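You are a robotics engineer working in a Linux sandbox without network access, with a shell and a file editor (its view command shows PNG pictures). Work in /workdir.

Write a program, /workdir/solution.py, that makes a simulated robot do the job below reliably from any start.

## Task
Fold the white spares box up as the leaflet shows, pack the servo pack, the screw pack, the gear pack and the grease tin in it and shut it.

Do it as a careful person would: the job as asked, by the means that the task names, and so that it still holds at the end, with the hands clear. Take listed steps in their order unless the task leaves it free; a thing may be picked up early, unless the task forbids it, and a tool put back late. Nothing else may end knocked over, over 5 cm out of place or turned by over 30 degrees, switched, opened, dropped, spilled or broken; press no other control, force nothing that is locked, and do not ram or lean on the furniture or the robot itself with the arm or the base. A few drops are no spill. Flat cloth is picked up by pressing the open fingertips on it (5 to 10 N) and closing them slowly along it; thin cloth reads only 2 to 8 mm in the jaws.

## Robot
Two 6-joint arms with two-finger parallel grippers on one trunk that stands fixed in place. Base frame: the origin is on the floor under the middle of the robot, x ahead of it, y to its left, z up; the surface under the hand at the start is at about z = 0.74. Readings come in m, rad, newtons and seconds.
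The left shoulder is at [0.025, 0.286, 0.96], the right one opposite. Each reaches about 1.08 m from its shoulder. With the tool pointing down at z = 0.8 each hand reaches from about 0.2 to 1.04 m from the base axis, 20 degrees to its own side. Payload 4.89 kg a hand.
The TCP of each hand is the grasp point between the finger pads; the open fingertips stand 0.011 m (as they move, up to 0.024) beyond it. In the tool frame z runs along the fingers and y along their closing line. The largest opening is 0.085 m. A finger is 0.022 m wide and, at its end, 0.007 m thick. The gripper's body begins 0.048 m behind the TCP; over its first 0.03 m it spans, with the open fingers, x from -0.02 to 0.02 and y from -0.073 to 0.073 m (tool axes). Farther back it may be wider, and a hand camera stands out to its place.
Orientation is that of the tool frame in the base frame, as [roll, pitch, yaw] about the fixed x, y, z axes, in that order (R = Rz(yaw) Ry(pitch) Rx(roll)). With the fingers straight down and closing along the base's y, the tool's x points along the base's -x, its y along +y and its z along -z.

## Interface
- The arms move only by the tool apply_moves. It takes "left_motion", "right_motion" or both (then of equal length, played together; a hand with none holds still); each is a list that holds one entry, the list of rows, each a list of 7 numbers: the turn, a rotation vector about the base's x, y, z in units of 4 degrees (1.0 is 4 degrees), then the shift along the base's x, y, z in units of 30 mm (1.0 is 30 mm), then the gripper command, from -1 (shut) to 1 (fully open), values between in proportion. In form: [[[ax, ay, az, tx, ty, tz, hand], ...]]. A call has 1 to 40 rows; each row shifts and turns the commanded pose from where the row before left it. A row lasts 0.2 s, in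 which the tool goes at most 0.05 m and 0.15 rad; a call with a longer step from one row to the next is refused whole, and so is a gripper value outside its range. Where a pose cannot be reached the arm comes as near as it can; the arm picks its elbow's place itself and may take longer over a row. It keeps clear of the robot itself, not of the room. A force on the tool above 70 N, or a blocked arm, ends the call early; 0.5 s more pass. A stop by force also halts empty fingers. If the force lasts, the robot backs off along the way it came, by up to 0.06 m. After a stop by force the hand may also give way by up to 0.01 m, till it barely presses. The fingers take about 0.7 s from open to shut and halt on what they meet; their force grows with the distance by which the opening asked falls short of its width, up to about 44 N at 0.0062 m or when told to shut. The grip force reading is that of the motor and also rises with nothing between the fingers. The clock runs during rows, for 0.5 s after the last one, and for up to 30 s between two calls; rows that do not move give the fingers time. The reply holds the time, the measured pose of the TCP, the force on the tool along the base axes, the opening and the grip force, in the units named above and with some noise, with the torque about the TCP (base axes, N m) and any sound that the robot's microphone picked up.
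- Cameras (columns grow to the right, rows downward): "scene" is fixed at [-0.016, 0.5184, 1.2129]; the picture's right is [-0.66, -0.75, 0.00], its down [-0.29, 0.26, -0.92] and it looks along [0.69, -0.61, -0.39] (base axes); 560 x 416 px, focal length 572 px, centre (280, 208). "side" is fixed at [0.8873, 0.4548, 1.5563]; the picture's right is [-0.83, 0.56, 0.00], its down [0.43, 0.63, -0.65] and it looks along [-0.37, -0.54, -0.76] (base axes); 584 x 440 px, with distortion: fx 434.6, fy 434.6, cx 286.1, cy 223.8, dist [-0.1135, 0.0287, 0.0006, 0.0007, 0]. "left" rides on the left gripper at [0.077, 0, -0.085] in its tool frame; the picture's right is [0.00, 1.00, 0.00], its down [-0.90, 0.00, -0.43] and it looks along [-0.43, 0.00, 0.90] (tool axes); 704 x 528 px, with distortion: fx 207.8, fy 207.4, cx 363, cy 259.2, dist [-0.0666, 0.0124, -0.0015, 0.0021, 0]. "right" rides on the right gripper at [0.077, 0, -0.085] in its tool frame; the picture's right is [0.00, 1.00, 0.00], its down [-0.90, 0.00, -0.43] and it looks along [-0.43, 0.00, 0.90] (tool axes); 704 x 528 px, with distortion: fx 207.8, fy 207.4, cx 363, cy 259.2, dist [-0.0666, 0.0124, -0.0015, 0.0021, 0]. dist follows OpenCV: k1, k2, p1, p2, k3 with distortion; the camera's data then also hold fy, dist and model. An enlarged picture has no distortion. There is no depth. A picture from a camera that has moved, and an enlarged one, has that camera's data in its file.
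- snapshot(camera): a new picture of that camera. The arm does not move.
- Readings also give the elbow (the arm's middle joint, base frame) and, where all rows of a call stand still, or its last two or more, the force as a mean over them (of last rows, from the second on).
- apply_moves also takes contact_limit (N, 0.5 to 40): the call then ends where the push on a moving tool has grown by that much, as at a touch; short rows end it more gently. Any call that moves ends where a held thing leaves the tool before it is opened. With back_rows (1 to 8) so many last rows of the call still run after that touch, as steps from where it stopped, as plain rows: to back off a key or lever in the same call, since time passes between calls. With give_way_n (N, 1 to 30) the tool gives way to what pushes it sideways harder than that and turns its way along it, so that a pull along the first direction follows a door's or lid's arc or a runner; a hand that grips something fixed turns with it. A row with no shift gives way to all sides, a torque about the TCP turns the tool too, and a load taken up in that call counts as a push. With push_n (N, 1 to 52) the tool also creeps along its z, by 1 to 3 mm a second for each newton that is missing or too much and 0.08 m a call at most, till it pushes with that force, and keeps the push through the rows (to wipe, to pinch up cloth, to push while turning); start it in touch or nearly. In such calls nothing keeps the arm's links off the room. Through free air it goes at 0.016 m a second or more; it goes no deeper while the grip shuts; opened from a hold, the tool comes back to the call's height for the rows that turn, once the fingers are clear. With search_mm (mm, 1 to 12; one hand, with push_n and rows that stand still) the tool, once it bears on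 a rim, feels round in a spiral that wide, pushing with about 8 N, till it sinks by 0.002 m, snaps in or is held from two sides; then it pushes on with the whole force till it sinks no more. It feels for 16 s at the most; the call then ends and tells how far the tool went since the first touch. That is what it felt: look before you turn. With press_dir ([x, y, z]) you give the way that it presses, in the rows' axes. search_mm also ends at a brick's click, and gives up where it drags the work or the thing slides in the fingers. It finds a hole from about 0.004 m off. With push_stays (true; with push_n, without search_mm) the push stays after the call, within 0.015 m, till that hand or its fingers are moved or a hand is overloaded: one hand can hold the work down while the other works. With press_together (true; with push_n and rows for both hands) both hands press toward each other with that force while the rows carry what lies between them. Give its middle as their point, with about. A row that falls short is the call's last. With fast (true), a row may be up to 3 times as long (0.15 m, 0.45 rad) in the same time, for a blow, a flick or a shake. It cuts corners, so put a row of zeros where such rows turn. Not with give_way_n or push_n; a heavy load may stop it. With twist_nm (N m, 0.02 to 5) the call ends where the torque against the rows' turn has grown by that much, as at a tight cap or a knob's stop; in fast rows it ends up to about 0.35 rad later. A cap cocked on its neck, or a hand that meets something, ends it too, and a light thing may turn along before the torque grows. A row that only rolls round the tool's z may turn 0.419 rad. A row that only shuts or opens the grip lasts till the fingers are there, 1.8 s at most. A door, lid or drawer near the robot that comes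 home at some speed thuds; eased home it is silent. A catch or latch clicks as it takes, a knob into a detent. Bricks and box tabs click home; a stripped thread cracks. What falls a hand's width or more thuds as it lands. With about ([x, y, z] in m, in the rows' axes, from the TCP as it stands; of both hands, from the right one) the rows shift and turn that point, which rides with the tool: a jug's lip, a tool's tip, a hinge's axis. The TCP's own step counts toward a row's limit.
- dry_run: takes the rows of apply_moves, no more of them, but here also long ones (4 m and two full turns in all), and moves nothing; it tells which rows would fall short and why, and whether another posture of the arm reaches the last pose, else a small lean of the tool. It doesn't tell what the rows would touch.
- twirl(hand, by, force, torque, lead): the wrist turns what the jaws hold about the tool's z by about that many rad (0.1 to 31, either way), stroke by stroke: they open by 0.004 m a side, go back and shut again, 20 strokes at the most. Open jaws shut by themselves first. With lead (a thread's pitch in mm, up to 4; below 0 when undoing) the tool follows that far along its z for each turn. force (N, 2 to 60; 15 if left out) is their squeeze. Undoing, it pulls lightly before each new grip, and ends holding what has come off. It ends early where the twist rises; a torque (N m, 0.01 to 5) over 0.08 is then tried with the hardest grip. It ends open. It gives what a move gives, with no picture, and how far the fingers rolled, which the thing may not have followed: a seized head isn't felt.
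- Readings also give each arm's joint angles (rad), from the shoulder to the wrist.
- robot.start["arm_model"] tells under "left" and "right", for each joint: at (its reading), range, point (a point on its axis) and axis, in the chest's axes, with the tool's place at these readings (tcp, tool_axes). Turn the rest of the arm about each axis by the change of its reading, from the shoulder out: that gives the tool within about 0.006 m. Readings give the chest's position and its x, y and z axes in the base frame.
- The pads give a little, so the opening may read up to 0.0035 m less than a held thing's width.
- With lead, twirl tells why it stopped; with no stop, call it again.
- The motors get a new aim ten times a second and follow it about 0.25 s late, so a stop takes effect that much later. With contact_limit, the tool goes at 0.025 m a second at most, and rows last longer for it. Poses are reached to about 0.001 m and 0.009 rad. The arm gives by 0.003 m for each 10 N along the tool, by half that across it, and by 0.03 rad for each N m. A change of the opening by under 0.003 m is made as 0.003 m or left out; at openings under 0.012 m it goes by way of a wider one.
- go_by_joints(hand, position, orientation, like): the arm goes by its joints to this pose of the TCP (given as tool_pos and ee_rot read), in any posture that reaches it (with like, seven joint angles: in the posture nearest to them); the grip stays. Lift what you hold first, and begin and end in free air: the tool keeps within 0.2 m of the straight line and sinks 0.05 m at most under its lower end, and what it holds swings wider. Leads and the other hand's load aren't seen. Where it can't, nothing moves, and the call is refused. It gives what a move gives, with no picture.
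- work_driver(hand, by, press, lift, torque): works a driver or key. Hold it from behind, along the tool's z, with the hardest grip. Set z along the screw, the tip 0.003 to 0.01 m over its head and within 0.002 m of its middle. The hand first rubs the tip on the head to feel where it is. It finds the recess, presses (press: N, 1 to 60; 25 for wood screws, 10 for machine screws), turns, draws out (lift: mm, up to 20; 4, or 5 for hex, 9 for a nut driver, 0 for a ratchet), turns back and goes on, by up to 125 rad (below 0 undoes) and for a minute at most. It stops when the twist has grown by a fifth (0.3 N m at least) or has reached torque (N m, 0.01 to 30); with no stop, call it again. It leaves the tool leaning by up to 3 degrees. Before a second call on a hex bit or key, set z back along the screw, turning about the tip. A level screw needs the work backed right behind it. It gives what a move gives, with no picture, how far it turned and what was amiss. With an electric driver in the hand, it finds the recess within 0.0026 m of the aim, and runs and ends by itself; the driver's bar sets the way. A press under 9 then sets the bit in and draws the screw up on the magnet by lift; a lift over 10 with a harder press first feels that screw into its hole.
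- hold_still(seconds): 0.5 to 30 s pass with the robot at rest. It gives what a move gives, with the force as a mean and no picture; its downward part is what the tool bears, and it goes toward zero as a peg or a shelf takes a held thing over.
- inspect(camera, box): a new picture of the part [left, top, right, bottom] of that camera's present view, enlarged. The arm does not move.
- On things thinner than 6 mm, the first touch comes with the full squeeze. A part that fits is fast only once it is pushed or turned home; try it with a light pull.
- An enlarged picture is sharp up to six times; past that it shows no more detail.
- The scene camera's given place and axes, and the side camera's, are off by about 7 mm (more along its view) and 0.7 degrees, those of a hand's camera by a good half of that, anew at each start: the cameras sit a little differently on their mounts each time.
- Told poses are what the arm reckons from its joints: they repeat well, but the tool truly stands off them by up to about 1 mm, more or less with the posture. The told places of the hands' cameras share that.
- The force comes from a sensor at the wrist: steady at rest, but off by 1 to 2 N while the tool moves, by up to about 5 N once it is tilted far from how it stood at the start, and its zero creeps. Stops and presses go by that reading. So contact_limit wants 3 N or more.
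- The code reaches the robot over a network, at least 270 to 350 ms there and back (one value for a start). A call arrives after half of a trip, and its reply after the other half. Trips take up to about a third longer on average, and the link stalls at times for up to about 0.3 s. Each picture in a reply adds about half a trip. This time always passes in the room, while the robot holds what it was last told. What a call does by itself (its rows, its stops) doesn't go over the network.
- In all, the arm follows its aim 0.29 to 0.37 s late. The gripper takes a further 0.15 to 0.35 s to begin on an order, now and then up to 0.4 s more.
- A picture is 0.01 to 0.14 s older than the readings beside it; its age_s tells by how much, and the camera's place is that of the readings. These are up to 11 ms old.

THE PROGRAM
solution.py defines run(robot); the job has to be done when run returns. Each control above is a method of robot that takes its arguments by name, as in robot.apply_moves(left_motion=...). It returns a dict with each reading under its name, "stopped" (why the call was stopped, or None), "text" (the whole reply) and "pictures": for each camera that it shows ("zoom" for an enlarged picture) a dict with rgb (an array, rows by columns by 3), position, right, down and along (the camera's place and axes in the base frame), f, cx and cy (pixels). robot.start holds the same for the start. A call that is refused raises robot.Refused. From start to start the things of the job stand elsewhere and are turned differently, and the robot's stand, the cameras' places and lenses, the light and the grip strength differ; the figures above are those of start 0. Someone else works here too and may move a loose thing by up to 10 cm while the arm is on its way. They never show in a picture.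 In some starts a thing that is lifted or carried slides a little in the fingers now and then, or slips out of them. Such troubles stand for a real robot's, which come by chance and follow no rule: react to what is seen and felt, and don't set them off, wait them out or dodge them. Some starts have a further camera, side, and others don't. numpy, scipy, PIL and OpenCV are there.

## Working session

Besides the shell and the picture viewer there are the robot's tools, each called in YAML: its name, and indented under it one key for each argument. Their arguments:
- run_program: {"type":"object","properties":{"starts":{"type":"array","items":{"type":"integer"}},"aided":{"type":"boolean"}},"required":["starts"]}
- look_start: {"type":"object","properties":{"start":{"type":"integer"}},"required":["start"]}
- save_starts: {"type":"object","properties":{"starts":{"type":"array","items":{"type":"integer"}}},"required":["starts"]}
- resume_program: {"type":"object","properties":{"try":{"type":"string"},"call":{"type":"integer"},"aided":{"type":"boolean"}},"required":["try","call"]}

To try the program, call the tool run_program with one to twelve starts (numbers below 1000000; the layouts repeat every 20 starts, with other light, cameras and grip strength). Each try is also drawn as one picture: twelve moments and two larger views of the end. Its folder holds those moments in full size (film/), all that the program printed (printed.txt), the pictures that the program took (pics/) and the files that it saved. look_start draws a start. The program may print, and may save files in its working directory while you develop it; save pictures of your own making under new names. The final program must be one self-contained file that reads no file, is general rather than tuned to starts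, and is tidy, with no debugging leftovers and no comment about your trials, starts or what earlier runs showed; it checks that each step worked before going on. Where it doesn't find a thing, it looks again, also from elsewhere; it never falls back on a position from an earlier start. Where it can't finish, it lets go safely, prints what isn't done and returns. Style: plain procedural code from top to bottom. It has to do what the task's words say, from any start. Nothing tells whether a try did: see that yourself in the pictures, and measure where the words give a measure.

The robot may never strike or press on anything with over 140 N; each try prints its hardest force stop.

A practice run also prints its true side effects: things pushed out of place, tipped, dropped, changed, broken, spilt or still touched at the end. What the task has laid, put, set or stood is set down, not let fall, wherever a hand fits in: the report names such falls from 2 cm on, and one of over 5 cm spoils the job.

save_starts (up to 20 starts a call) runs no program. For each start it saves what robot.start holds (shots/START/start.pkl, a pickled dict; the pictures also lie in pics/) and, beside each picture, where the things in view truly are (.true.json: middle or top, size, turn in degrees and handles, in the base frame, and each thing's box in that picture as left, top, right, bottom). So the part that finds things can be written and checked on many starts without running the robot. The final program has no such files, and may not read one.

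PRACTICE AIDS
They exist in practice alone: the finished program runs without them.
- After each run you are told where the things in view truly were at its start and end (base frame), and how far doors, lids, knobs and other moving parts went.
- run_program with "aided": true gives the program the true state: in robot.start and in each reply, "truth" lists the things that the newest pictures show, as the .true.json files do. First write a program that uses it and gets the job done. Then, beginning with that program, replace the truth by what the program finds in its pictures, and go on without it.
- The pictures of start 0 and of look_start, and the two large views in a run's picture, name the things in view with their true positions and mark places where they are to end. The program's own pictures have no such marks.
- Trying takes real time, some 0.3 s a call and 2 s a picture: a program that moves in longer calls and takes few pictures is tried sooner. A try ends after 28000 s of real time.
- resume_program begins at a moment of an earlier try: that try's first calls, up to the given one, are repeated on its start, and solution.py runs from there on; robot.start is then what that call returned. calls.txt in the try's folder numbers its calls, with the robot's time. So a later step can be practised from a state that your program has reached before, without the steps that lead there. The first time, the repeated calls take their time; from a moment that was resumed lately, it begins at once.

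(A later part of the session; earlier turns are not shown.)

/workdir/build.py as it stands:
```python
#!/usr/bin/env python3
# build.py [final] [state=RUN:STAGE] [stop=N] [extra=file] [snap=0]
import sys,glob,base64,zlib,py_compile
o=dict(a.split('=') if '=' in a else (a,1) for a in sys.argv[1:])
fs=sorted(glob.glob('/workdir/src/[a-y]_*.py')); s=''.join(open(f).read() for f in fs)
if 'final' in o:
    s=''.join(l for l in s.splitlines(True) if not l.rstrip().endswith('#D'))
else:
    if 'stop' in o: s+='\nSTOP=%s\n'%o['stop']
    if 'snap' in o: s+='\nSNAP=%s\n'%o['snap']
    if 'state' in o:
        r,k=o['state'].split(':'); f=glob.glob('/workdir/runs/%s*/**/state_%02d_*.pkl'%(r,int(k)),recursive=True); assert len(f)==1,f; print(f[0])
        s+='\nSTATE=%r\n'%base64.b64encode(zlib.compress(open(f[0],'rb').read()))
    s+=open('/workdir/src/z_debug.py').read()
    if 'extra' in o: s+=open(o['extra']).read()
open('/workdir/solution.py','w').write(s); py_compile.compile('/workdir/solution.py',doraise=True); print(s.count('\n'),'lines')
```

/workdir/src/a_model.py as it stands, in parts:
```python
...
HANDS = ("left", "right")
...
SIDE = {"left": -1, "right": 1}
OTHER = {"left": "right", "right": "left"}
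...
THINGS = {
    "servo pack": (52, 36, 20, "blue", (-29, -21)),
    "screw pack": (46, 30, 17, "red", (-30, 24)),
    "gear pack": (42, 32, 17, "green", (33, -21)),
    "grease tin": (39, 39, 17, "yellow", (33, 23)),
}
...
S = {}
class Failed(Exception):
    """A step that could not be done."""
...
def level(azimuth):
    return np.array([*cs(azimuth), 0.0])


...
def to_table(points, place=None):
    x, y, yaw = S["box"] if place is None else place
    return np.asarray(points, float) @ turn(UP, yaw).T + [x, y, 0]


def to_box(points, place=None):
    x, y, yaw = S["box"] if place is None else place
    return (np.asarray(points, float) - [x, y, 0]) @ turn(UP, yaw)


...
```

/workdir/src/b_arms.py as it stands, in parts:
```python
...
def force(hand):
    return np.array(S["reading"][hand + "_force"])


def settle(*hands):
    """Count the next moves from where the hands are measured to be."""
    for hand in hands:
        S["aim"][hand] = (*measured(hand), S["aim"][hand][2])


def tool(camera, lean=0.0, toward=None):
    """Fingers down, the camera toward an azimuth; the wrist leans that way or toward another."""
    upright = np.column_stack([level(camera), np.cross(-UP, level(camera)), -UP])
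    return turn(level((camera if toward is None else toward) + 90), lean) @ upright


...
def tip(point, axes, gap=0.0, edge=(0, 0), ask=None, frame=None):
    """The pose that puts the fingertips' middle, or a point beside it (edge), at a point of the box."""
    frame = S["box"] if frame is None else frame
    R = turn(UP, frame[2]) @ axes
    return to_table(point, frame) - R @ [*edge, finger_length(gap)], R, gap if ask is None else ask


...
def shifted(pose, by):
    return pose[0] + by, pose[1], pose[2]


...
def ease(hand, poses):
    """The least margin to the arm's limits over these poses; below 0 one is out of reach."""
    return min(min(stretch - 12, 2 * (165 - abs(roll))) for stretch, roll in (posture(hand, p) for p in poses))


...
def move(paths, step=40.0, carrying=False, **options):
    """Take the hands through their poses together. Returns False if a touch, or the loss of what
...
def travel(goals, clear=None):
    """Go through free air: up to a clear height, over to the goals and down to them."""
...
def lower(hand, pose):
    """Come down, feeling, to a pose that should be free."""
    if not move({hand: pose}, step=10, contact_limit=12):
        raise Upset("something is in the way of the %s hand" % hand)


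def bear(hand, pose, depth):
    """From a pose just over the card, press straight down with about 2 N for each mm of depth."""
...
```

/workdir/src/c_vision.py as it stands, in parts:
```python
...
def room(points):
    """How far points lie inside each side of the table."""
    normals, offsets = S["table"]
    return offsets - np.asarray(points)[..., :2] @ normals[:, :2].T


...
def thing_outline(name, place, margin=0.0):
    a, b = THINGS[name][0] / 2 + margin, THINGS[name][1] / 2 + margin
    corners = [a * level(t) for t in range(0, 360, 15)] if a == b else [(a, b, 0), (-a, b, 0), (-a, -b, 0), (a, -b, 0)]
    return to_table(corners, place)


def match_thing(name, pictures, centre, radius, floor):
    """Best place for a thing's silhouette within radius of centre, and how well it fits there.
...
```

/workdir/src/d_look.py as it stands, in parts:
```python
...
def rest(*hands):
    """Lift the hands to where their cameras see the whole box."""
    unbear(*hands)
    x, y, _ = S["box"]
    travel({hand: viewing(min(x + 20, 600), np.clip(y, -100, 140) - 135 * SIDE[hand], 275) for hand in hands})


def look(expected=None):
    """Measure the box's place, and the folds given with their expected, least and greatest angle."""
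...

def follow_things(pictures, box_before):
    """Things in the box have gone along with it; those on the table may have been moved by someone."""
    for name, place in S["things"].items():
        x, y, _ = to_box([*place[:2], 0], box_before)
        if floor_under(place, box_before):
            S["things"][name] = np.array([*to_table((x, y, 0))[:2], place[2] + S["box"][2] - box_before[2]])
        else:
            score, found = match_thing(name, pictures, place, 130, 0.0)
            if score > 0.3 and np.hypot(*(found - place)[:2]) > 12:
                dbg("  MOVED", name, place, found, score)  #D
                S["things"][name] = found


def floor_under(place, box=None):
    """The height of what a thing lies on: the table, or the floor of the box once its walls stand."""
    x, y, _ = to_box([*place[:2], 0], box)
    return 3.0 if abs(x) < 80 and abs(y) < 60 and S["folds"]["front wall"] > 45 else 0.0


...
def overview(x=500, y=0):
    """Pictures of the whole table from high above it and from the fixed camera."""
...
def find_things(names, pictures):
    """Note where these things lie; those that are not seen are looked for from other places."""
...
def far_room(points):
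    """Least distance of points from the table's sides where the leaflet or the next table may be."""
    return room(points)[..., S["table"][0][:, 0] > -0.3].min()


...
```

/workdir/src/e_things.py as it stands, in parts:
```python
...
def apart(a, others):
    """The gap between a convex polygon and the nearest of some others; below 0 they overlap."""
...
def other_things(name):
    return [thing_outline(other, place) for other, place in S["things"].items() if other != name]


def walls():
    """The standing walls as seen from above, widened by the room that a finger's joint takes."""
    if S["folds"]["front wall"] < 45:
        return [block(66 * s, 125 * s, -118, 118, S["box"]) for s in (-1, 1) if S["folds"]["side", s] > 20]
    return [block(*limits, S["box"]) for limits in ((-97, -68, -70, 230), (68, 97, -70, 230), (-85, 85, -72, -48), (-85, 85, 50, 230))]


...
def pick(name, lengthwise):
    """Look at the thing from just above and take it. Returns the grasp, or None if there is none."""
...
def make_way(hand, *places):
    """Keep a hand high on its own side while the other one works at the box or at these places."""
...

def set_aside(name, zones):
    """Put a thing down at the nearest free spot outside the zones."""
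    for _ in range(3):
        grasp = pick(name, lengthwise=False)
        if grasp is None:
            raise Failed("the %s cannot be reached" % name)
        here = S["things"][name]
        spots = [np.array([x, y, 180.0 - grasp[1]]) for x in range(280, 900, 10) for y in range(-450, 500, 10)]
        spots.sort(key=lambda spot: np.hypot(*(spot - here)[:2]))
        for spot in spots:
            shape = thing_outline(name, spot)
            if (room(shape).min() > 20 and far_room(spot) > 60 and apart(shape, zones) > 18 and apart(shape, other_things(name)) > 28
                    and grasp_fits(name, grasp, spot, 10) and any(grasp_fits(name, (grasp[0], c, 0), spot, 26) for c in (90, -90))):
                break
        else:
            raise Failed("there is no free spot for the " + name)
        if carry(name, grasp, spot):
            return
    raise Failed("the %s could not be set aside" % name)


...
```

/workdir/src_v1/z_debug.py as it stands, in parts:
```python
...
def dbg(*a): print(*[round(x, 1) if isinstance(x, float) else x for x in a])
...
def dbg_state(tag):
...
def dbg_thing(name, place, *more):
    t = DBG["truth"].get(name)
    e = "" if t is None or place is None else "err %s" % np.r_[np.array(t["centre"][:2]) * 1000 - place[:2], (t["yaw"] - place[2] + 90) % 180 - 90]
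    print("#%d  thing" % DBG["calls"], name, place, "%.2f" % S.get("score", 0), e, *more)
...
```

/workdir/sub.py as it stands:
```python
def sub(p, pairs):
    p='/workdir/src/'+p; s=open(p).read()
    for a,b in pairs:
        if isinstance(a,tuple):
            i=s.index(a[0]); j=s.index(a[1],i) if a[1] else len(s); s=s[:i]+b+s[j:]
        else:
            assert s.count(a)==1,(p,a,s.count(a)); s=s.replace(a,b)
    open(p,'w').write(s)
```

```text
truly, at the end (base frame, m): white spares box middle [0.525, 0.035, 0.741], turned -89.0 degrees; servo pack middle [0.501, 0.068, 0.753], turned 93.0 degrees; white spares box inside top [0.526, 0.035, 0.743], turned -89.0 degrees; screw pack middle [0.549, 0.066, 0.751], turned -89.0 degrees; gear pack middle [0.503, 0.002, 0.751], turned -89.0 degrees; grease tin middle [0.547, 0.001, 0.751], turned -144.0 degrees; white spares box left back ear middle [0.582, 0.089, 0.767], turned to 89.4 degrees (shut 90.0, open 0.0); white spares box right back ear middle [0.584, -0.017, 0.767], turned to 89.4 degrees (shut 90.0, open 0.0); white spares box right lid wing middle [0.53, -0.043, 0.774], turned to 88.3 degrees (shut 90.0, open 0.0); white spares box left lid wing middle [0.527, 0.112, 0.774], turned to 88.4 degrees (shut 90.0, open 0.0); white spares box right side middle [0.526, -0.047, 0.767], turned to 89.2 degrees (shut 90.0, open 0.0); white spares box left side middle [0.523, 0.117, 0.767], turned to 89.3 degrees (shut 90.0, open 0.0); white spares box lid middle [0.532, 0.035, 0.793], turned to 92.3 degrees (shut 90.0, open 0.0); white spares box back wall middle [0.587, 0.036, 0.767], turned to 87.5 degrees (shut 90.0, open 0.0); white spares box right front ear middle [0.467, -0.019, 0.767], turned to 89.6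 degrees (shut 90.0, open 0.0); white spares box left front ear middle [0.465, 0.086, 0.767], turned to 89.6 degrees (shut 90.0, open 0.0)
truly, parts that move: white spares box right front ear turns from 90 (shut) to 0 (open) degrees: -0 at the start, -35.6 to 152.5 on the way, 89.6 at the end; white spares box inner wall turns from 90 (shut) to 0 (open) degrees: -0 at the start, -0 to 107.5 on the way, 89.4 at the end; white spares box wall top turns from 90 (shut) to 0 (open) degrees: -0 at the start, -0 to 90.1 on the way, 89.8 at the end; white spares box front wall turns from 90 (shut) to 0 (open) degrees: -0 at the start, -0 to 90.3 on the way, 89.4 at the end; white spares box right side turns from 90 (shut) to 0 (open) degrees: -0 at the start, -0 to 150.2 on the way, 89.2 at the end; white spares box left back ear turns from 90 (shut) to 0 (open) degrees: 0 at the start, -44.5 to 152.8 on the way, 89.4 at the end; white spares box left side turns from 90 (shut) to 0 (open) degrees: -0 at the start, -0 to 152.4 on the way, 89.3 at the end; white spares box left lid wing turns from 90 (shut) to 0 (open) degrees: 0 at the start, 0 to 119 on the way, 88.4 at the end
The box is folded, packed and shut.

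start 136: the program ran to its end; ended at 140 s after 60 calls; force stops 0; side effects: none; picture: runs/070_start136/film.png
truly, at the start (base frame, m): white spares box middle [0.573, 0.023, 0.741], turned -58.0 degrees; servo pack middle [0.714, 0.28, 0.75], turned 173.0 degrees; white spares box inside top [0.575, 0.024, 0.743], turned -58.0 degrees; screw pack middle [0.686, -0.258, 0.748], turned -156.0 degrees; gear pack middle [0.507, 0.199, 0.748], turned -90.0 degrees; grease tin middle [0.662, -0.158, 0.748], turned -166.0 degrees; turntable middle [0.67, -0.415, 0.766], turned -90.0 degrees; white spares box left back ear middle [0.591, 0.159, 0.741], turned to 0.0 degrees (shut 90.0, open 0.0); white spares box left side middle [0.517, 0.114, 0.741], turned to -0.0 degrees (shut 90.0, open 0.0); ring bearing middle [0.55, -0.385, 0.745], turned -90.0 degrees; white spares box left lid wing middle [0.67, 0.194, 0.741], turned to 0.0 degrees (shut 90.0, open 0.0); white spares box left front ear middle [0.443, 0.068, 0.741], turned to -0.0 degrees (shut 90.0, open 0.0); white spares box right front ear middle [0.555, -0.114, 0.741], turned to -0.0 degrees (shut 90.0, open 0.0); large servo middle [0.725, -0.505, 0.76], turned -90.0 degrees; white spares box right side middle [0.629, -0.069, 0.741], turned to -0.0 degrees (shut 90.0, open 0.0); base motor middle [0.54, -0.47, 0.755], turned -90.0 degrees
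truly, at the end (base frame, m): white spares box middle [0.529, 0.041, 0.741], turned -89.0 degrees; servo pack middle [0.714, 0.28, 0.75], turned 173.0 degrees; white spares box inside top [0.53, 0.041, 0.743], turned -89.0 degrees; screw pack middle [0.686, -0.258, 0.748], turned -156.0 degrees; gear pack middle [0.454, 0.166, 0.748], turned -90.0 degrees; grease tin middle [0.662, -0.158, 0.748], turned -166.0 degrees; white spares box left back ear middle [0.613, 0.14, 0.762], turned to 0.0 degrees (shut 90.0, open 0.0); white spares box right back ear middle [0.618, -0.064, 0.742], turned to 0.1 degrees (shut 90.0, open 0.0); white spares box left side middle [0.526, 0.138, 0.762], turned to 52.8 degrees (shut 90.0, open 0.0); white spares box left lid wing middle [0.698, 0.14, 0.742], turned to 0.1 degrees (shut 90.0, open 0.0); white spares box right lid wing middle [0.703, -0.051, 0.742], turned to 0.0 degrees (shut 90.0, open 0.0); white spares box right side middle [0.531, -0.067, 0.742], turned to 0.1 degrees (shut 90.0, open 0.0); white spares box back wall middle [0.616, 0.043, 0.742], turned to 0.0 degrees (shut 90.0, open 0.0); white spares box lid middle [0.698, 0.045, 0.742], turned to -0.0 degrees (shut 90.0, open 0.0); white spares box left front ear middle [0.439, 0.135, 0.762], turned to 0.1 degrees (shut 90.0, open 0.0); white spares box right front ear middle [0.444, -0.069, 0.742], turned to 0.0 degrees (shut 90.0, open 0.0)
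truly, parts that move: white spares box left back ear turns from 90 (shut) to 0 (open) degrees: 0 at the start, 0 to 0 on the way, 0 at the end; white spares box left side turns from 90 (shut) to 0 (open) degrees: -0 at the start, -0 to 89 on the way, 52.8 at the end; white spares box left lid wing turns from 90 (shut) to 0 (open) degrees: 0 at the start, 0 to 0.1 on the way, 0.1 at the end; white spares box left front ear turns from 90 (shut) to 0 (open) degrees: -0 at the start, -0 to 0.1 on the way, 0.1 at the end; white spares box right front ear turns from 90 (shut) to 0 (open) degrees: -0 at the start, -0 to -0 on the way, 0 at the end; white spares box right side turns from 90 (shut) to 0 (open) degrees: -0 at the start, -0 to 0.1 on the way, 0.1 at the end; white spares box back wall turns from 90 (shut) to 0 (open) degrees: -0 at the start, -0 to 0.1 on the way, 0 at the end; white spares box lid turns from 90 (shut) to 0 (open) degrees: -0 at the start, -0.1 to -0 on the way, -0 at the end
Not done: fold the box, pack the servo pack, pack the screw pack, pack the gear pack, pack the grease tin, shut the lid (the gear pack cannot be reached).

start 137: the program ran to its end; ended at 996 s after 350 calls; force stops 0; side effects: none; picture: runs/070_start137/film.png
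truly, at the start (base frame, m): white spares box middle [0.547, 0.05, 0.741], turned 108.0 degrees; servo pack middle [0.505, 0.248, 0.75], turned 60.0 degrees; white spares box inside top [0.545, 0.049, 0.743], turned 108.0 degrees; screw pack middle [0.651, -0.144, 0.748], turned -128.0 degrees; gear pack middle [0.578, 0.292, 0.748], turned 38.0 degrees; grease tin middle [0.576, -0.151, 0.748], turned -173.0 degrees; white spares box left back ear middle [0.498, -0.079, 0.741], turned to 0.0 degrees (shut 90.0, open 0.0); white spares box left side middle [0.581, -0.052, 0.741], turned to -0.0 degrees (shut 90.0, open 0.0); white spares box left lid wing middle [0.414, -0.096, 0.741], turned to 0.0 degrees (shut 90.0, open 0.0); white spares box left front ear middle [0.664, -0.024, 0.741], turned to -0.0 degrees (shut 90.0, open 0.0); white spares box back wall middle [0.464, 0.022, 0.741], turned to -0.0 degrees (shut 90.0, open 0.0); white spares box lid middle [0.386, -0.004, 0.741], turned to -0.0 degrees (shut 90.0, open 0.0); white spares box front wall middle [0.63, 0.077, 0.741], turned to -0.0 degrees (shut 90.0, open 0.0); white spares box lid flap middle [0.313, -0.028, 0.741], turned to -0.0 degrees (shut 90.0, open 0.0); white spares box wall top middle [0.657, 0.086, 0.741], turned to -0.0 degrees (shut 90.0, open 0.0); white spares box right front ear middle [0.596, 0.179, 0.741], turned to -0.0 degrees (shut 90.0, open 0.0)
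truly, at the end (base frame, m): white spares box middle [0.525, 0.043, 0.741], turned -91.0 degrees; servo pack middle [0.503, 0.075, 0.753], turned 90.0 degrees; white spares box inside top [0.527, 0.043, 0.743], turned -91.0 degrees; screw pack middle [0.55, 0.073, 0.751], turned -92.0 degrees; gear pack middle [0.504, 0.01, 0.751], turned -91.0 degrees; grease tin middle [0.548, 0.009, 0.751], turned -172.0 degrees; white spares box right back ear middle [0.582, -0.012, 0.767], turned to 89.5 degrees (shut 90.0, open 0.0); white spares box left back ear middle [0.585, 0.095, 0.767], turned to 89.5 degrees (shut 90.0, open 0.0); white spares box left lid wing middle [0.531, 0.12, 0.774], turned to 88.5 degrees (shut 90.0, open 0.0); white spares box right lid wing middle [0.528, -0.035, 0.774], turned to 88.4 degrees (shut 90.0, open 0.0); white spares box left side middle [0.527, 0.125, 0.767], turned to 89.2 degrees (shut 90.0, open 0.0); white spares box right side middle [0.523, -0.039, 0.767], turned to 89.2 degrees (shut 90.0, open 0.0); white spares box lid middle [0.532, 0.043, 0.793], turned to 92.2 degrees (shut 90.0, open 0.0); white spares box back wall middle [0.588, 0.041, 0.767], turned to 87.5 degrees (shut 90.0, open 0.0); white spares box left front ear middle [0.468, 0.096, 0.767], turned to 89.6 degrees (shut 90.0, open 0.0); white spares box right front ear middle [0.466, -0.009, 0.767], turned to 89.6 degrees (shut 90.0, open 0.0)
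truly, parts that move: white spares box left back ear turns from 90 (shut) to 0 (open) degrees: 0 at the start, -45.6 to 151.4 on the way, 89.5 at the end; white spares box left side turns from 90 (shut) to 0 (open) degrees: -0 at the start, -0 to 152.7 on the way, 89.2 at the end; white spares box left lid wing turns from 90 (shut) to 0 (open) degrees: 0 at the start, 0 to 120.6 on the way, 88.5 at the end; white spares box left front ear turns from 90 (shut) to 0 (open) degrees: -0 at the start, -45.2 to 153.2 on the way, 89.6 at the end; white spares box back wall turns from 90 (shut) to 0 (open) degrees: -0 at the start, -1.6 to 90.5 on the way, 87.5 at the end; white spares box lid turns from 90 (shut) to 0 (open) degrees: -0 at the start, -0.1 to 92.2 on the way, 92.2 at the end; white spares box front wall turns from 90 (shut) to 0 (open) degrees: -0 at the start, -0 to 90.5 on the way, 89.4 at the end; white spares box lid flap turns from 90 (shut) to 0 (open) degrees: -0 at the start, -0 to 101.3 on the way, 87.5 at the end
The box is folded, packed and shut.

start 138: the program ran to its end; ended at 962 s after 342 calls; force stops 0; side effects: none; picture: runs/070_start138/film.png
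truly, at the start (base frame, m): white spares box middle [0.619, 0.141, 0.741], turned -100.0 degrees; servo pack middle [0.464, 0.409, 0.75], turned 139.0 degrees; white spares box inside top [0.621, 0.141, 0.743], turned -100.0 degrees; screw pack middle [0.738, -0.116, 0.748], turned -20.0 degrees; gear pack middle [0.816, 0.286, 0.748], turned -117.0 degrees; grease tin middle [0.5, -0.013, 0.748], turned -112.0 degrees; white spares box right side middle [0.601, 0.035, 0.741], turned to -0.0 degrees (shut 90.0, open 0.0); white spares box left front ear middle [0.551, 0.261, 0.741], turned to -0.0 degrees (shut 90.0, open 0.0); white spares box right front ear middle [0.515, 0.05, 0.741], turned to -0.0 degrees (shut 90.0, open 0.0); white spares box right back ear middle [0.686, 0.021, 0.741], turned to 0.0 degrees (shut 90.0, open 0.0); white spares box left side middle [0.637, 0.247, 0.741], turned to -0.0 degrees (shut 90.0, open 0.0); white spares box wall top middle [0.505, 0.161, 0.741], turned to -0.0 degrees (shut 90.0, open 0.0); white spares box inner wall middle [0.477, 0.166, 0.741], turned to -0.0 degrees (shut 90.0, open 0.0); white spares box front wall middle [0.533, 0.156, 0.741], turned to -0.0 degrees (shut 90.0, open 0.0); white spares box right lid wing middle [0.772, 0.017, 0.741], turned to 0.0 degrees (shut 90.0, open 0.0); white spares box left back ear middle [0.723, 0.231, 0.741], turned to 0.0 degrees (shut 90.0, open 0.0)
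truly, at the end (base frame, m): white spares box middle [0.526, 0.05, 0.741], turned -89.0 degrees; servo pack middle [0.502, 0.081, 0.753], turned 92.0 degrees; white spares box inside top [0.528, 0.05, 0.743], turned -89.0 degrees; screw pack middle [0.549, 0.08, 0.751], turned -89.0 degrees; gear pack middle [0.508, 0.017, 0.751], turned -89.0 degrees; grease tin middle [0.549, 0.015, 0.751], turned -100.0 degrees; white spares box right back ear middle [0.585, -0.003, 0.767], turned to 89.4 degrees (shut 90.0, open 0.0); white spares box left back ear middle [0.584, 0.104, 0.767], turned to 89.4 degrees (shut 90.0, open 0.0); white spares box right lid wing middle [0.531, -0.028, 0.775], turned to 88.8 degrees (shut 90.0, open 0.0); white spares box left lid wing middle [0.529, 0.127, 0.775], turned to 88.2 degrees (shut 90.0, open 0.0); white spares box right side middle [0.527, -0.032, 0.767], turned to 89.3 degrees (shut 90.0, open 0.0); white spares box left side middle [0.525, 0.132, 0.767], turned to 89.2 degrees (shut 90.0, open 0.0); white spares box lid middle [0.533, 0.05, 0.793], turned to 91.6 degrees (shut 90.0, open 0.0); white spares box back wall middle [0.589, 0.05, 0.767], turned to 87.4 degrees (shut 90.0, open 0.0); white spares box right front ear middle [0.468, -0.003, 0.767], turned to 89.6 degrees (shut 90.0, open 0.0); white spares box left front ear middle [0.467, 0.102, 0.767], turned to 89.6 degrees (shut 90.0, open 0.0)
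truly, parts that move: white spares box right side turns from 90 (shut) to 0 (open) degrees: -0 at the start, -0 to 152 on the way, 89.3 at the end; white spares box left front ear turns from 90 (shut) to 0 (open) degrees: -0 at the start, -41.7 to 151.6 on the way, 89.6 at the end; white spares box right front ear turns from 90 (shut) to 0 (open) degrees: -0 at the start, -42.7 to 152.1 on the way, 89.6 at the end; white spares box right back ear turns from 90 (shut) to 0 (open) degrees: 0 at the start, -43.1 to 151.5 on the way, 89.4 at the end; white spares box left side turns from 90 (shut) to 0 (open) degrees: -0 at the start, -0 to 151.7 on the way, 89.2 at the end; white spares box wall top turns from 90 (shut) to 0 (open) degrees: -0 at the start, -0.6 to 88.6 on the way, 88.1 at the end; white spares box inner wall turns from 90 (shut) to 0 (open) degrees: -0 at the start, -1.2 to 109.4 on the way, 91.1 at the end; white spares box front wall turns from 90 (shut) to 0 (open) degrees: -0 at the start, -0 to 90.5 on the way, 89.4 at the end
The box is folded, packed and shut.

start 139: the program ran to its end; ended at 859 s after 300 calls; force stops 0; side effects: none; picture: runs/070_start139/film.png
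truly, at the start (base frame, m): white spares box middle [0.569, 0.09, 0.741], turned -74.0 degrees; servo pack middle [0.503, 0.323, 0.75], turned 28.0 degrees; white spares box inside top [0.57, 0.091, 0.743], turned -74.0 degrees; screw pack middle [0.571, -0.236, 0.748], turned -15.0 degrees; gear pack middle [0.481, 0.243, 0.748], turned 15.0 degrees; grease tin middle [0.753, -0.1, 0.748], turned -72.0 degrees; white spares box left back ear middle [0.623, 0.217, 0.741], turned to 0.0 degrees (shut 90.0, open 0.0); white spares box left lid wing middle [0.708, 0.229, 0.741], turned to 0.0 degrees (shut 90.0, open 0.0); white spares box right front ear middle [0.513, -0.036, 0.741], turned to -0.0 degrees (shut 90.0, open 0.0); white spares box left side middle [0.54, 0.194, 0.741], turned to -0.0 degrees (shut 90.0, open 0.0); white spares box right side middle [0.597, -0.013, 0.741], turned to 0.0 degrees (shut 90.0, open 0.0); white spares box right back ear middle [0.681, 0.011, 0.741], turned to 0.0 degrees (shut 90.0, open 0.0); white spares box left front ear middle [0.455, 0.17, 0.741], turned to -0.0 degrees (shut 90.0, open 0.0); white spares box front wall middle [0.484, 0.067, 0.741], turned to -0.0 degrees (shut 90.0, open 0.0); white spares box wall top middle [0.457, 0.059, 0.741], turned to -0.0 degrees (shut 90.0, open 0.0); white spares box inner wall middle [0.429, 0.051, 0.741], turned to -0.0 degrees (shut 90.0, open 0.0)
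truly, at the end (base frame, m): white spares box middle [0.521, 0.041, 0.741], turned -91.0 degrees; servo pack middle [0.498, 0.073, 0.753], turned 91.0 degrees; white spares box inside top [0.522, 0.041, 0.743], turned -91.0 degrees; screw pack middle [0.545, 0.071, 0.751], turned 89.0 degrees; gear pack middle [0.498, 0.009, 0.751], turned 89.0 degrees; grease tin middle [0.544, 0.008, 0.751], turned -132.0 degrees; white spares box right back ear middle [0.579, -0.013, 0.767], turned to 89.4 degrees (shut 90.0, open 0.0); white spares box left back ear middle [0.58, 0.094, 0.767], turned to 89.4 degrees (shut 90.0, open 0.0); white spares box left lid wing middle [0.526, 0.119, 0.774], turned to 88.3 degrees (shut 90.0, open 0.0); white spares box right lid wing middle [0.524, -0.036, 0.774], turned to 88.2 degrees (shut 90.0, open 0.0); white spares box left side middle [0.522, 0.123, 0.767], turned to 89.4 degrees (shut 90.0, open 0.0); white spares box right side middle [0.52, -0.04, 0.767], turned to 89.2 degrees (shut 90.0, open 0.0); white spares box lid middle [0.528, 0.041, 0.793], turned to 92.2 degrees (shut 90.0, open 0.0); white spares box back wall middle [0.583, 0.041, 0.767], turned to 87.5 degrees (shut 90.0, open 0.0); white spares box left front ear middle [0.463, 0.094, 0.767], turned to 89.6 degrees (shut 90.0, open 0.0); white spares box right front ear middle [0.462, -0.011, 0.767], turned to 89.6 degrees (shut 90.0, open 0.0)
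truly, parts that move: white spares box left back ear turns from 90 (shut) to 0 (open) degrees: 0 at the start, -39.2 to 151.2 on the way, 89.4 at the end; white spares box left lid wing turns from 90 (shut) to 0 (open) degrees: 0 at the start, 0 to 121.2 on the way, 88.3 at the end; white spares box right front ear turns from 90 (shut) to 0 (open) degrees: -0 at the start, -38.3 to 151.4 on the way, 89.6 at the end; white spares box left side turns from 90 (shut) to 0 (open) degrees: -0 at the start, -0 to 151 on the way, 89.4 at the end; white spares box right side turns from 90 (shut) to 0 (open) degrees: 0 at the start, 0 to 150.9 on the way, 89.2 at the end; white spares box right back ear turns from 90 (shut) to 0 (open) degrees: 0 at the start, -38.7 to 152.7 on the way, 89.4 at the end; white spares box left front ear turns from 90 (shut) to 0 (open) degrees: -0 at the start, -38.8 to 152.4 on the way, 89.6 at the end; white spares box front wall turns from 90 (shut) to 0 (open) degrees: -0 at the start, -0 to 90.5 on the way, 89.4 at the end
The box is folded, packed and shut.
```

View /workdir/runs/070_start136/film.png

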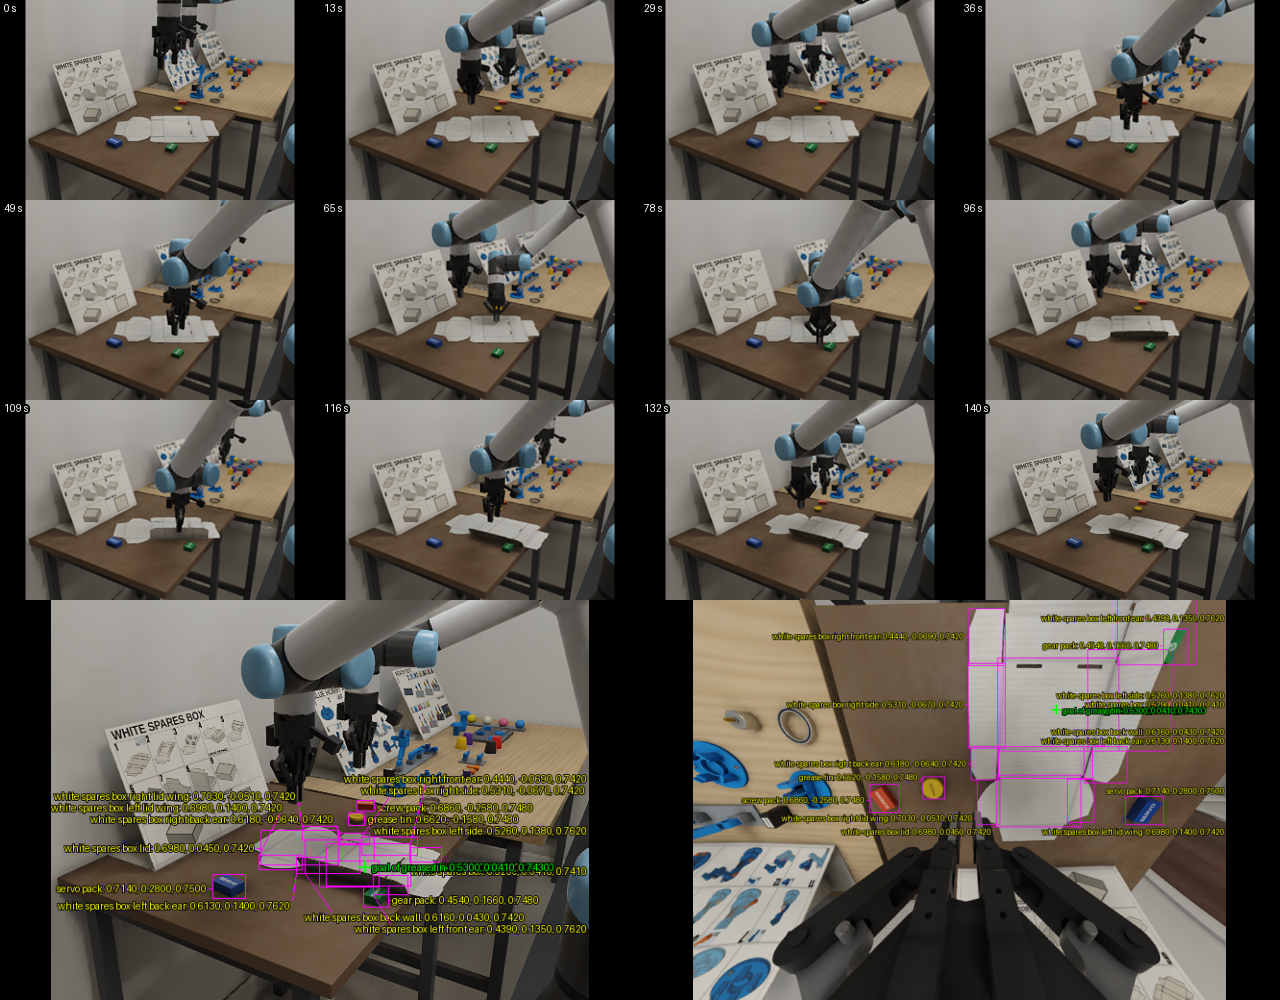

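```bash
cd /workdir && ls runs/070_start136 runs/070_start136/pics | grep -v json | tr '\n' ' '; cat runs/070_start136/calls.txt | tr '\n' ';'; python3 - <<'E'
import glob
from PIL import Image,ImageDraw
fs=sorted(glob.glob('runs/070_start136/pics/*_left.png'),key=lambda f:int(f.split('/')[-1].split('_')[0]))[-9:]
m=Image.new('RGB',(3*470,3*300))
for i,f in enumerate(fs):
    t=Image.open(f).crop((0,0,704,450)).resize((470,300)); ImageDraw.Draw(t).text((3,3),f.split('/')[-1],fill=(255,255,0)); m.paste(t,((i%3)*470,(i//3)*300))
m.save('m.png')
E
```

```text
runs/070_start136: calls.txt film film.png pics printed.txt solution.py  runs/070_start136/pics: 000_left.png 000_right.png 000_scene.png 000_side.png 002_left.png 003_right.png 004_scene.png 007_left.png 008_right.png 011_left.png 012_right.png 015_left.png 016_right.png 020_left.png 029_left.png 031_left.png 032_right.png 035_left.png 051_left.png 052_right.png 063_left.png 064_right.png 065_left.png 066_right.png 069_left.png 070_right.png 072_left.png 073_right.png 1 2.4 s apply_moves;2 2.7 s snapshot;3 3.2 s snapshot;4 3.8 s snapshot;5 12.6 s apply_moves;6 12.8 s snapshot;7 13.4 s snapshot;8 18.5 s apply_moves;9 18.8 s snapshot;10 19.3 s snapshot;11 28.8 s apply_moves;12 29.1 s snapshot;13 29.6 s snapshot;14 33.2 s apply_moves;15 35.7 s apply_moves;16 36.0 s snapshot;17 37.9 s apply_moves;18 40.0 s apply_moves;19 41.7 s apply_moves;20 43.9 s apply_moves;21 46.0 s apply_moves;22 48.5 s apply_moves;23 48.8 s snapshot;24 52.5 s apply_moves;25 52.9 s snapshot;26 53.4 s snapshot;27 59.1 s apply_moves;28 59.4 s snapshot;29 64.8 s apply_moves;30 66.5 s apply_moves;31 67.6 s apply_moves;32 70.9 s apply_moves;33 75.1 s apply_moves;34 77.8 s apply_moves;35 81.5 s apply_moves;36 88.7 s apply_moves;37 90.3 s apply_moves;38 95.7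 s apply_moves;39 96.0 s snapshot;40 96.5 s snapshot;41 100.5 s apply_moves;42 103.0 s apply_moves;43 106.9 s apply_moves;44 109.3 s apply_moves;45 113.0 s apply_moves;46 115.9 s apply_moves;47 118.8 s apply_moves;48 119.1 s snapshot;49 119.6 s snapshot;50 121.0 s snapshot;51 121.5 s snapshot;52 125.4 s apply_moves;53 125.7 s snapshot;54 126.2 s snapshot;55 131.4 s apply_moves;56 131.7 s snapshot;57 132.2 s snapshot;58 136.3 s apply_moves;59 138.3 s apply_moves;60 139.5 s apply_moves;
```

View /workdir/m.png

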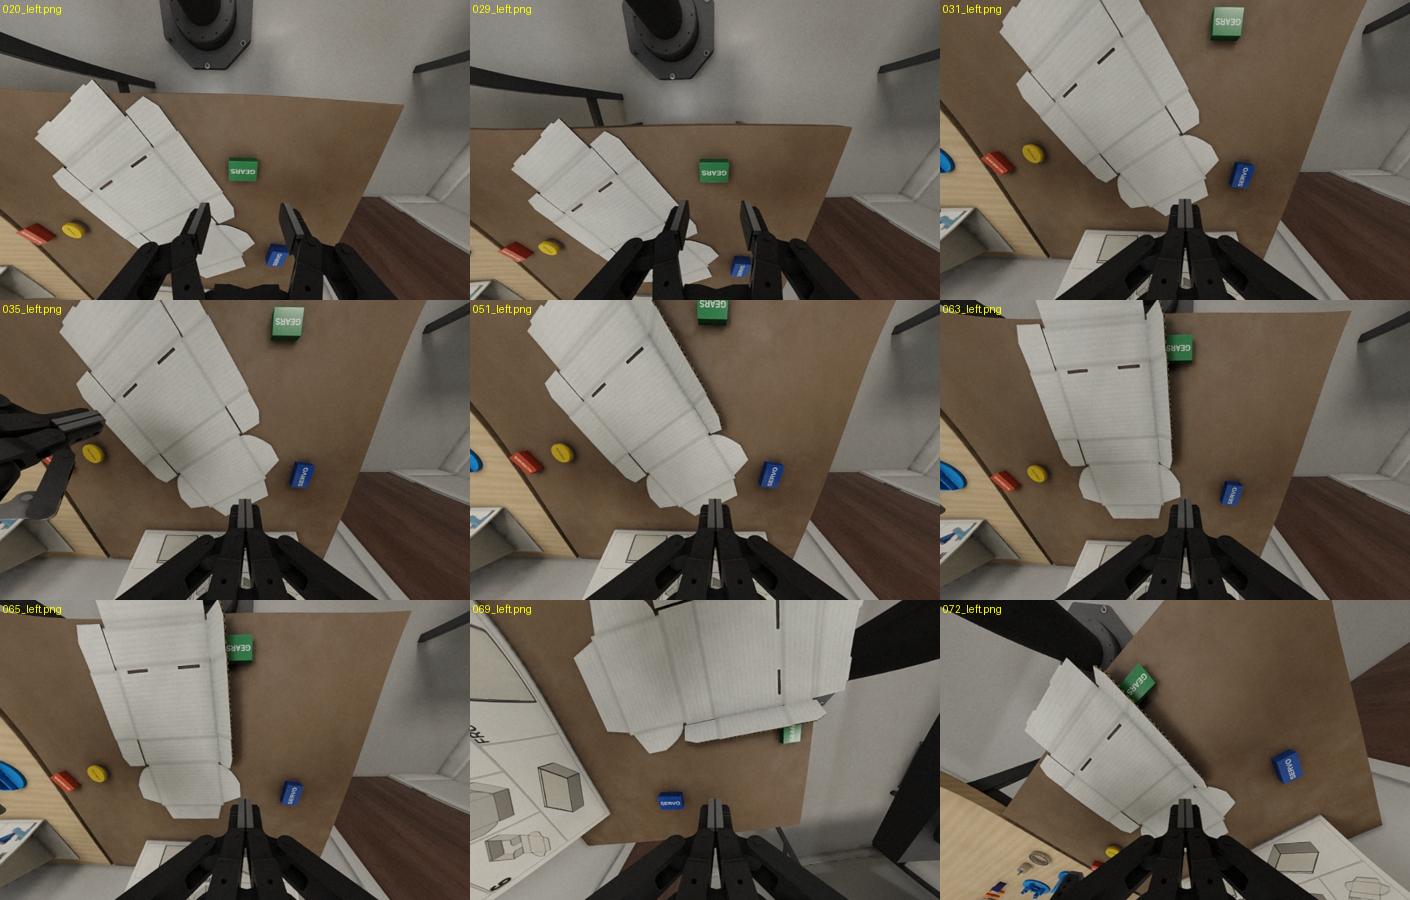

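```bash
cd /workdir && python3 - <<'E'
from sub import sub
sub('d_look.py',[(('def follow_things(','def floor_under('),'''def follow_thing(name, pictures):
    """Note where a thing on the table lies now, if someone has moved it. Tells whether it is seen."""
    score, found = match_thing(name, pictures, S["things"][name], 130, 0.0)
    if score <= 0.3: dbg("  unseen", name, S["things"][name], "%.2f" % score, len(pictures))  #D
    if score > 0.3 and np.hypot(*(found - S["things"][name])[:2]) > 12:
        dbg("  MOVED", name, S["things"][name], found, "%.2f" % score)  #D
        S["things"][name] = found
    return score > 0.3


def follow_things(pictures, box_before):
    """Things in the box have gone along with it; those on the table are looked for, if need be from higher up."""
    unseen = []
    for name, place in S["things"].items():
        x, y, _ = to_box([*place[:2], 0], box_before)
        if floor_under(place, box_before):
            S["things"][name] = np.array([*to_table((x, y, 0))[:2], place[2] + S["box"][2] - box_before[2]])
        elif not follow_thing(name, pictures):
            unseen.append(name)
    if unseen:
        pictures = overview()
        for name in unseen:
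            follow_thing(name, pictures)
        rest(*HANDS)


''')])
sub('e_things.py',[('''def set_aside(name, zones):
    """Put a thing down at the nearest free spot outside the zones."""
    for _ in range(3):
        grasp = pick(name, lengthwise=False)
        if grasp is None:
            raise Failed("the %s cannot be reached" % name)
''','''def drawing_poses(name, way):
    """The shut fingertips beside a thing, over its top and past it. Outside the box the wrist leans that way."""
    place = S["things"][name]
    top = floor_under(place) + THINGS[name][2]
    if floor_under(place):
        axes, edge, length = tool(S["box"][2] - 90 - way), (0, 0), 14
    else:
        axes, edge, length = tool(0, 35), (11, 0), 45
    return [tip((6 + x, 0, z), axes, edge=edge, frame=(*place[:2], way))
            for x, z in ((length, 110), (length, top + 7), (0, top + 7), (0, top), (length, top))], length


def draw_clear(name):
    """Draw a thing that no grasp fits away from the walls, with the fingertips pressed on its top."""
    place, options = S["things"][name], []
    for way in S["box"][2] + np.arange(0, 360, 15):
        poses, length = drawing_poses(name, way)
        shape = thing_outline(name, place + length * level(way))
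        if room(shape).min() > 10 and far_room(place + 4 * length * level(way)) > 0 and apart(shape, other_things(name)) > 0:
            options += [(apart(shape, walls()) - 0.01 * SIDE[hand] * (place[1] - S["work"][1]), hand, poses)
                        for hand in HANDS if ease(hand, poses) > 0]
    if not options:
        raise Failed("the %s cannot be reached" % name)
    _, hand, (above, beside, over, on_top, drawn) = max(options, key=lambda option: option[0])
    make_way(OTHER[hand], place)
    travel({hand: above})
    lower(hand, beside)
    lower(hand, over)
    bear(hand, on_top, 5)
    dbg_state("on top")  #D
    move({hand: shifted(S["aim"][hand], drawn[0] - on_top[0])}, step=5)
    dbg("  drawn", force(hand)); dbg_state("drawn")  #D
    S["bearing"][hand] = drawn
    find_things([name], overview())
    dbg_thing(name, S["things"][name])  #D


def set_aside(name, zones):
    """Put a thing down at the nearest free spot outside the zones."""
    for _ in range(5):
        grasp = pick(name, lengthwise=False)
        if grasp is None:
            draw_clear(name)
            continue
''')])
E
./build.py snap=0 stop=5
```

```text
1782 lines
```

run_program:
  starts: [136]
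  aided: true

```text
start 136: the program ran to its end; ended at 267 s after 94 calls; force stops 0; side effects: none; picture: runs/071_start136/film.png
truly, at the start (base frame, m): white spares box middle [0.573, 0.023, 0.741], turned -58.0 degrees; servo pack middle [0.714, 0.28, 0.75], turned 173.0 degrees; white spares box inside top [0.575, 0.024, 0.743], turned -58.0 degrees; screw pack middle [0.686, -0.258, 0.748], turned -156.0 degrees; gear pack middle [0.507, 0.199, 0.748], turned -90.0 degrees; grease tin middle [0.662, -0.158, 0.748], turned -166.0 degrees; turntable middle [0.67, -0.415, 0.766], turned -90.0 degrees; white spares box left back ear middle [0.591, 0.159, 0.741], turned to 0.0 degrees (shut 90.0, open 0.0); white spares box left side middle [0.517, 0.114, 0.741], turned to -0.0 degrees (shut 90.0, open 0.0); ring bearing middle [0.55, -0.385, 0.745], turned -90.0 degrees; white spares box left lid wing middle [0.67, 0.194, 0.741], turned to 0.0 degrees (shut 90.0, open 0.0); white spares box left front ear middle [0.443, 0.068, 0.741], turned to -0.0 degrees (shut 90.0, open 0.0); white spares box right front ear middle [0.555, -0.114, 0.741], turned to -0.0 degrees (shut 90.0, open 0.0); large servo middle [0.725, -0.505, 0.76], turned -90.0 degrees; white spares box right side middle [0.629, -0.069, 0.741], turned to -0.0 degrees (shut 90.0, open 0.0); base motor middle [0.54, -0.47, 0.755], turned -90.0 degrees
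truly, at the end (base frame, m): white spares box middle [0.53, 0.043, 0.742], turned -88.0 degrees; servo pack middle [0.714, 0.28, 0.75], turned 173.0 degrees; white spares box inside top [0.531, 0.043, 0.743], turned -88.0 degrees; screw pack middle [0.686, -0.258, 0.748], turned -156.0 degrees; gear pack middle [0.469, 0.22, 0.748], turned -90.0 degrees; grease tin middle [0.662, -0.158, 0.748], turned -166.0 degrees; white spares box left back ear middle [0.612, 0.137, 0.767], turned to -22.6 degrees (shut 90.0, open 0.0); white spares box right back ear middle [0.593, -0.012, 0.77], turned to 82.1 degrees (shut 90.0, open 0.0); white spares box right side middle [0.532, -0.041, 0.767], turned to 83.6 degrees (shut 90.0, open 0.0); white spares box left side middle [0.527, 0.124, 0.767], turned to 90.7 degrees (shut 90.0, open 0.0); white spares box left lid wing middle [0.699, 0.143, 0.742], turned to 0.2 degrees (shut 90.0, open 0.0); white spares box right lid wing middle [0.704, -0.048, 0.742], turned to 0.0 degrees (shut 90.0, open 0.0); white spares box back wall middle [0.617, 0.045, 0.742], turned to -0.0 degrees (shut 90.0, open 0.0); white spares box right front ear middle [0.469, -0.014, 0.77], turned to 82.0 degrees (shut 90.0, open 0.0); white spares box lid middle [0.699, 0.048, 0.742], turned to 0.0 degrees (shut 90.0, open 0.0); white spares box left front ear middle [0.442, 0.133, 0.767], turned to -22.3 degrees (shut 90.0, open 0.0)
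truly, parts that move: white spares box left back ear turns from 90 (shut) to 0 (open) degrees: 0 at the start, -44.4 to 0 on the way, -22.6 at the end; white spares box left side turns from 90 (shut) to 0 (open) degrees: -0 at the start, -0 to 152.3 on the way, 90.7 at the end; white spares box left lid wing turns from 90 (shut) to 0 (open) degrees: 0 at the start, 0 to 0.2 on the way, 0.2 at the end; white spares box left front ear turns from 90 (shut) to 0 (open) degrees: -0 at the start, -44 to -0 on the way, -22.3 at the end; white spares box right front ear turns from 90 (shut) to 0 (open) degrees: -0 at the start, -39.6 to 151.5 on the way, 82 at the end; white spares box right side turns from 90 (shut) to 0 (open) degrees: -0 at the start, -0 to 151.2 on the way, 83.6 at the end; white spares box back wall turns from 90 (shut) to 0 (open) degrees: -0 at the start, -0 to 0.2 on the way, -0 at the end; white spares box lid turns from 90 (shut) to 0 (open) degrees: -0 at the start, -0.1 to -0 on the way, 0 at the end
The box is folded, packed and shut.
```

```bash
cd /workdir && cut -c1-150 runs/071_start136/log.txt; ls runs/071_start136/*.pkl
```

```text
#10 look [573.5  22.5 -58.5] 0.87  err [-0.2  0.   0.2] 
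mounts [-0.9 -9.1 -2.5  0.3 -0.4 -0.1 -0. ] [ 0.4  2.4 -4.9 -0.3  0.4  0.3  0. ]
work [527.  40. -90.] [ 888.2  415.6 -405.2  319.4]
#10  thing servo pack [715. 281. 174.] 0.70 
#10  thing screw pack [ 685. -259.   22.] 0.70 
#10  thing gear pack [508. 200.  92.] 0.70 
#10  thing grease tin [ 664. -161.    0.] 0.70 
== stage 0 raise_first_side call 10 t 18.1
#13 look [573.7  23.  -58.5] 0.97  err [ 0.  -0.3  0.1] 
#16  thing gear pack [508. 199.  90.] 0.92 err [-1.  0.  0.] ('left', 90, 0) 22
  gripped 41.9
  carried gear pack [470. 220.  90.] True 41.9
#23  thing gear pack [470. 220.  90.] 0.91 err [-1.  0.  0.]
#26 look [573.5  22.8 -58.5] 0.97  err [ 0.1 -0.1  0.2] 
  confirm 0.92 [-0.2  0.2 -0. ]
bear [-1.6  1.4 20.7]
  edge off -1.3 felt 11.2
  end 9.8
#40 look [574.3  21.3 -58.7] 0.97  err [0.2 0.1 0. ] ls=56(53)
== stage 1 slide_blank call 40 t 96.6
  pinched 3.2 [ 2.  -2.7  9.1]
#49 look [529.6  41.1 -88.5] 0.99  err [ 0.1 -0.2  0.3] ls=56(53)
== stage 2 raise_second_side call 49 t 120.0
#57 look [529.4  41.1 -88.5] 0.76  err [ 0.1 -0.   0.3] ls=56(53)
mounts [-0.9 -8.6 -2.7  0.4 -0.4 -0.1 -0. ] [ 1.1  2.  -5.6 -0.3  0.3  0.3 -0. ]
  confirm 0.97 [-0.2  0.  -0. ]
bear [ 0.2 -2.5 26.5]
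  edge off -0.4 felt 10.1
  end 6.7
#72 look [529.   42.2 -88.5] 0.99  err [0.4 0.  0.1] ls=56(53) rs=57(54)
== stage 3 set_sides call 72 t 178.1
#79 look [530.2  42.9 -88.6] 0.95  err [0.2 0.  0.1] ls=94(91) lfe=-23(-22) lbe=-24(-23) rs=94(90) rfe=-20(-20) rbe=-21(-20)
== stage 4 fold_ears 1 call 79 t 214.2
  confirm 0.94 [-0.1 -0.   0. ]
bear [-0.4 -2.6 23.8]
#94 look [529.8  43.  -88.6] 0.88  err [ 0.1 -0.2  0.5] ls=94(91) lfe=-23(-22) lbe=-24(-23) rs=87(84) rfe=88(82) rbe=86(82)
The box is folded, packed and shut.
runs/071_start136/state_00_010.pkl
runs/071_start136/state_01_040.pkl
runs/071_start136/state_02_049.pkl
runs/071_start136/state_03_072.pkl
runs/071_start136/state_04_079.pkl
runs/071_start136/state_05_094.pkl
```

```bash
cd /workdir && cat > dev/x_look.py <<'E'
def TEST():
    settle(*HANDS); look(); return False
E
./build.py state=071_start136:1 stop=2 extra=dev/x_look.py
```

```text
/workdir/runs/071_start136/state_01_040.pkl
1784 lines
```

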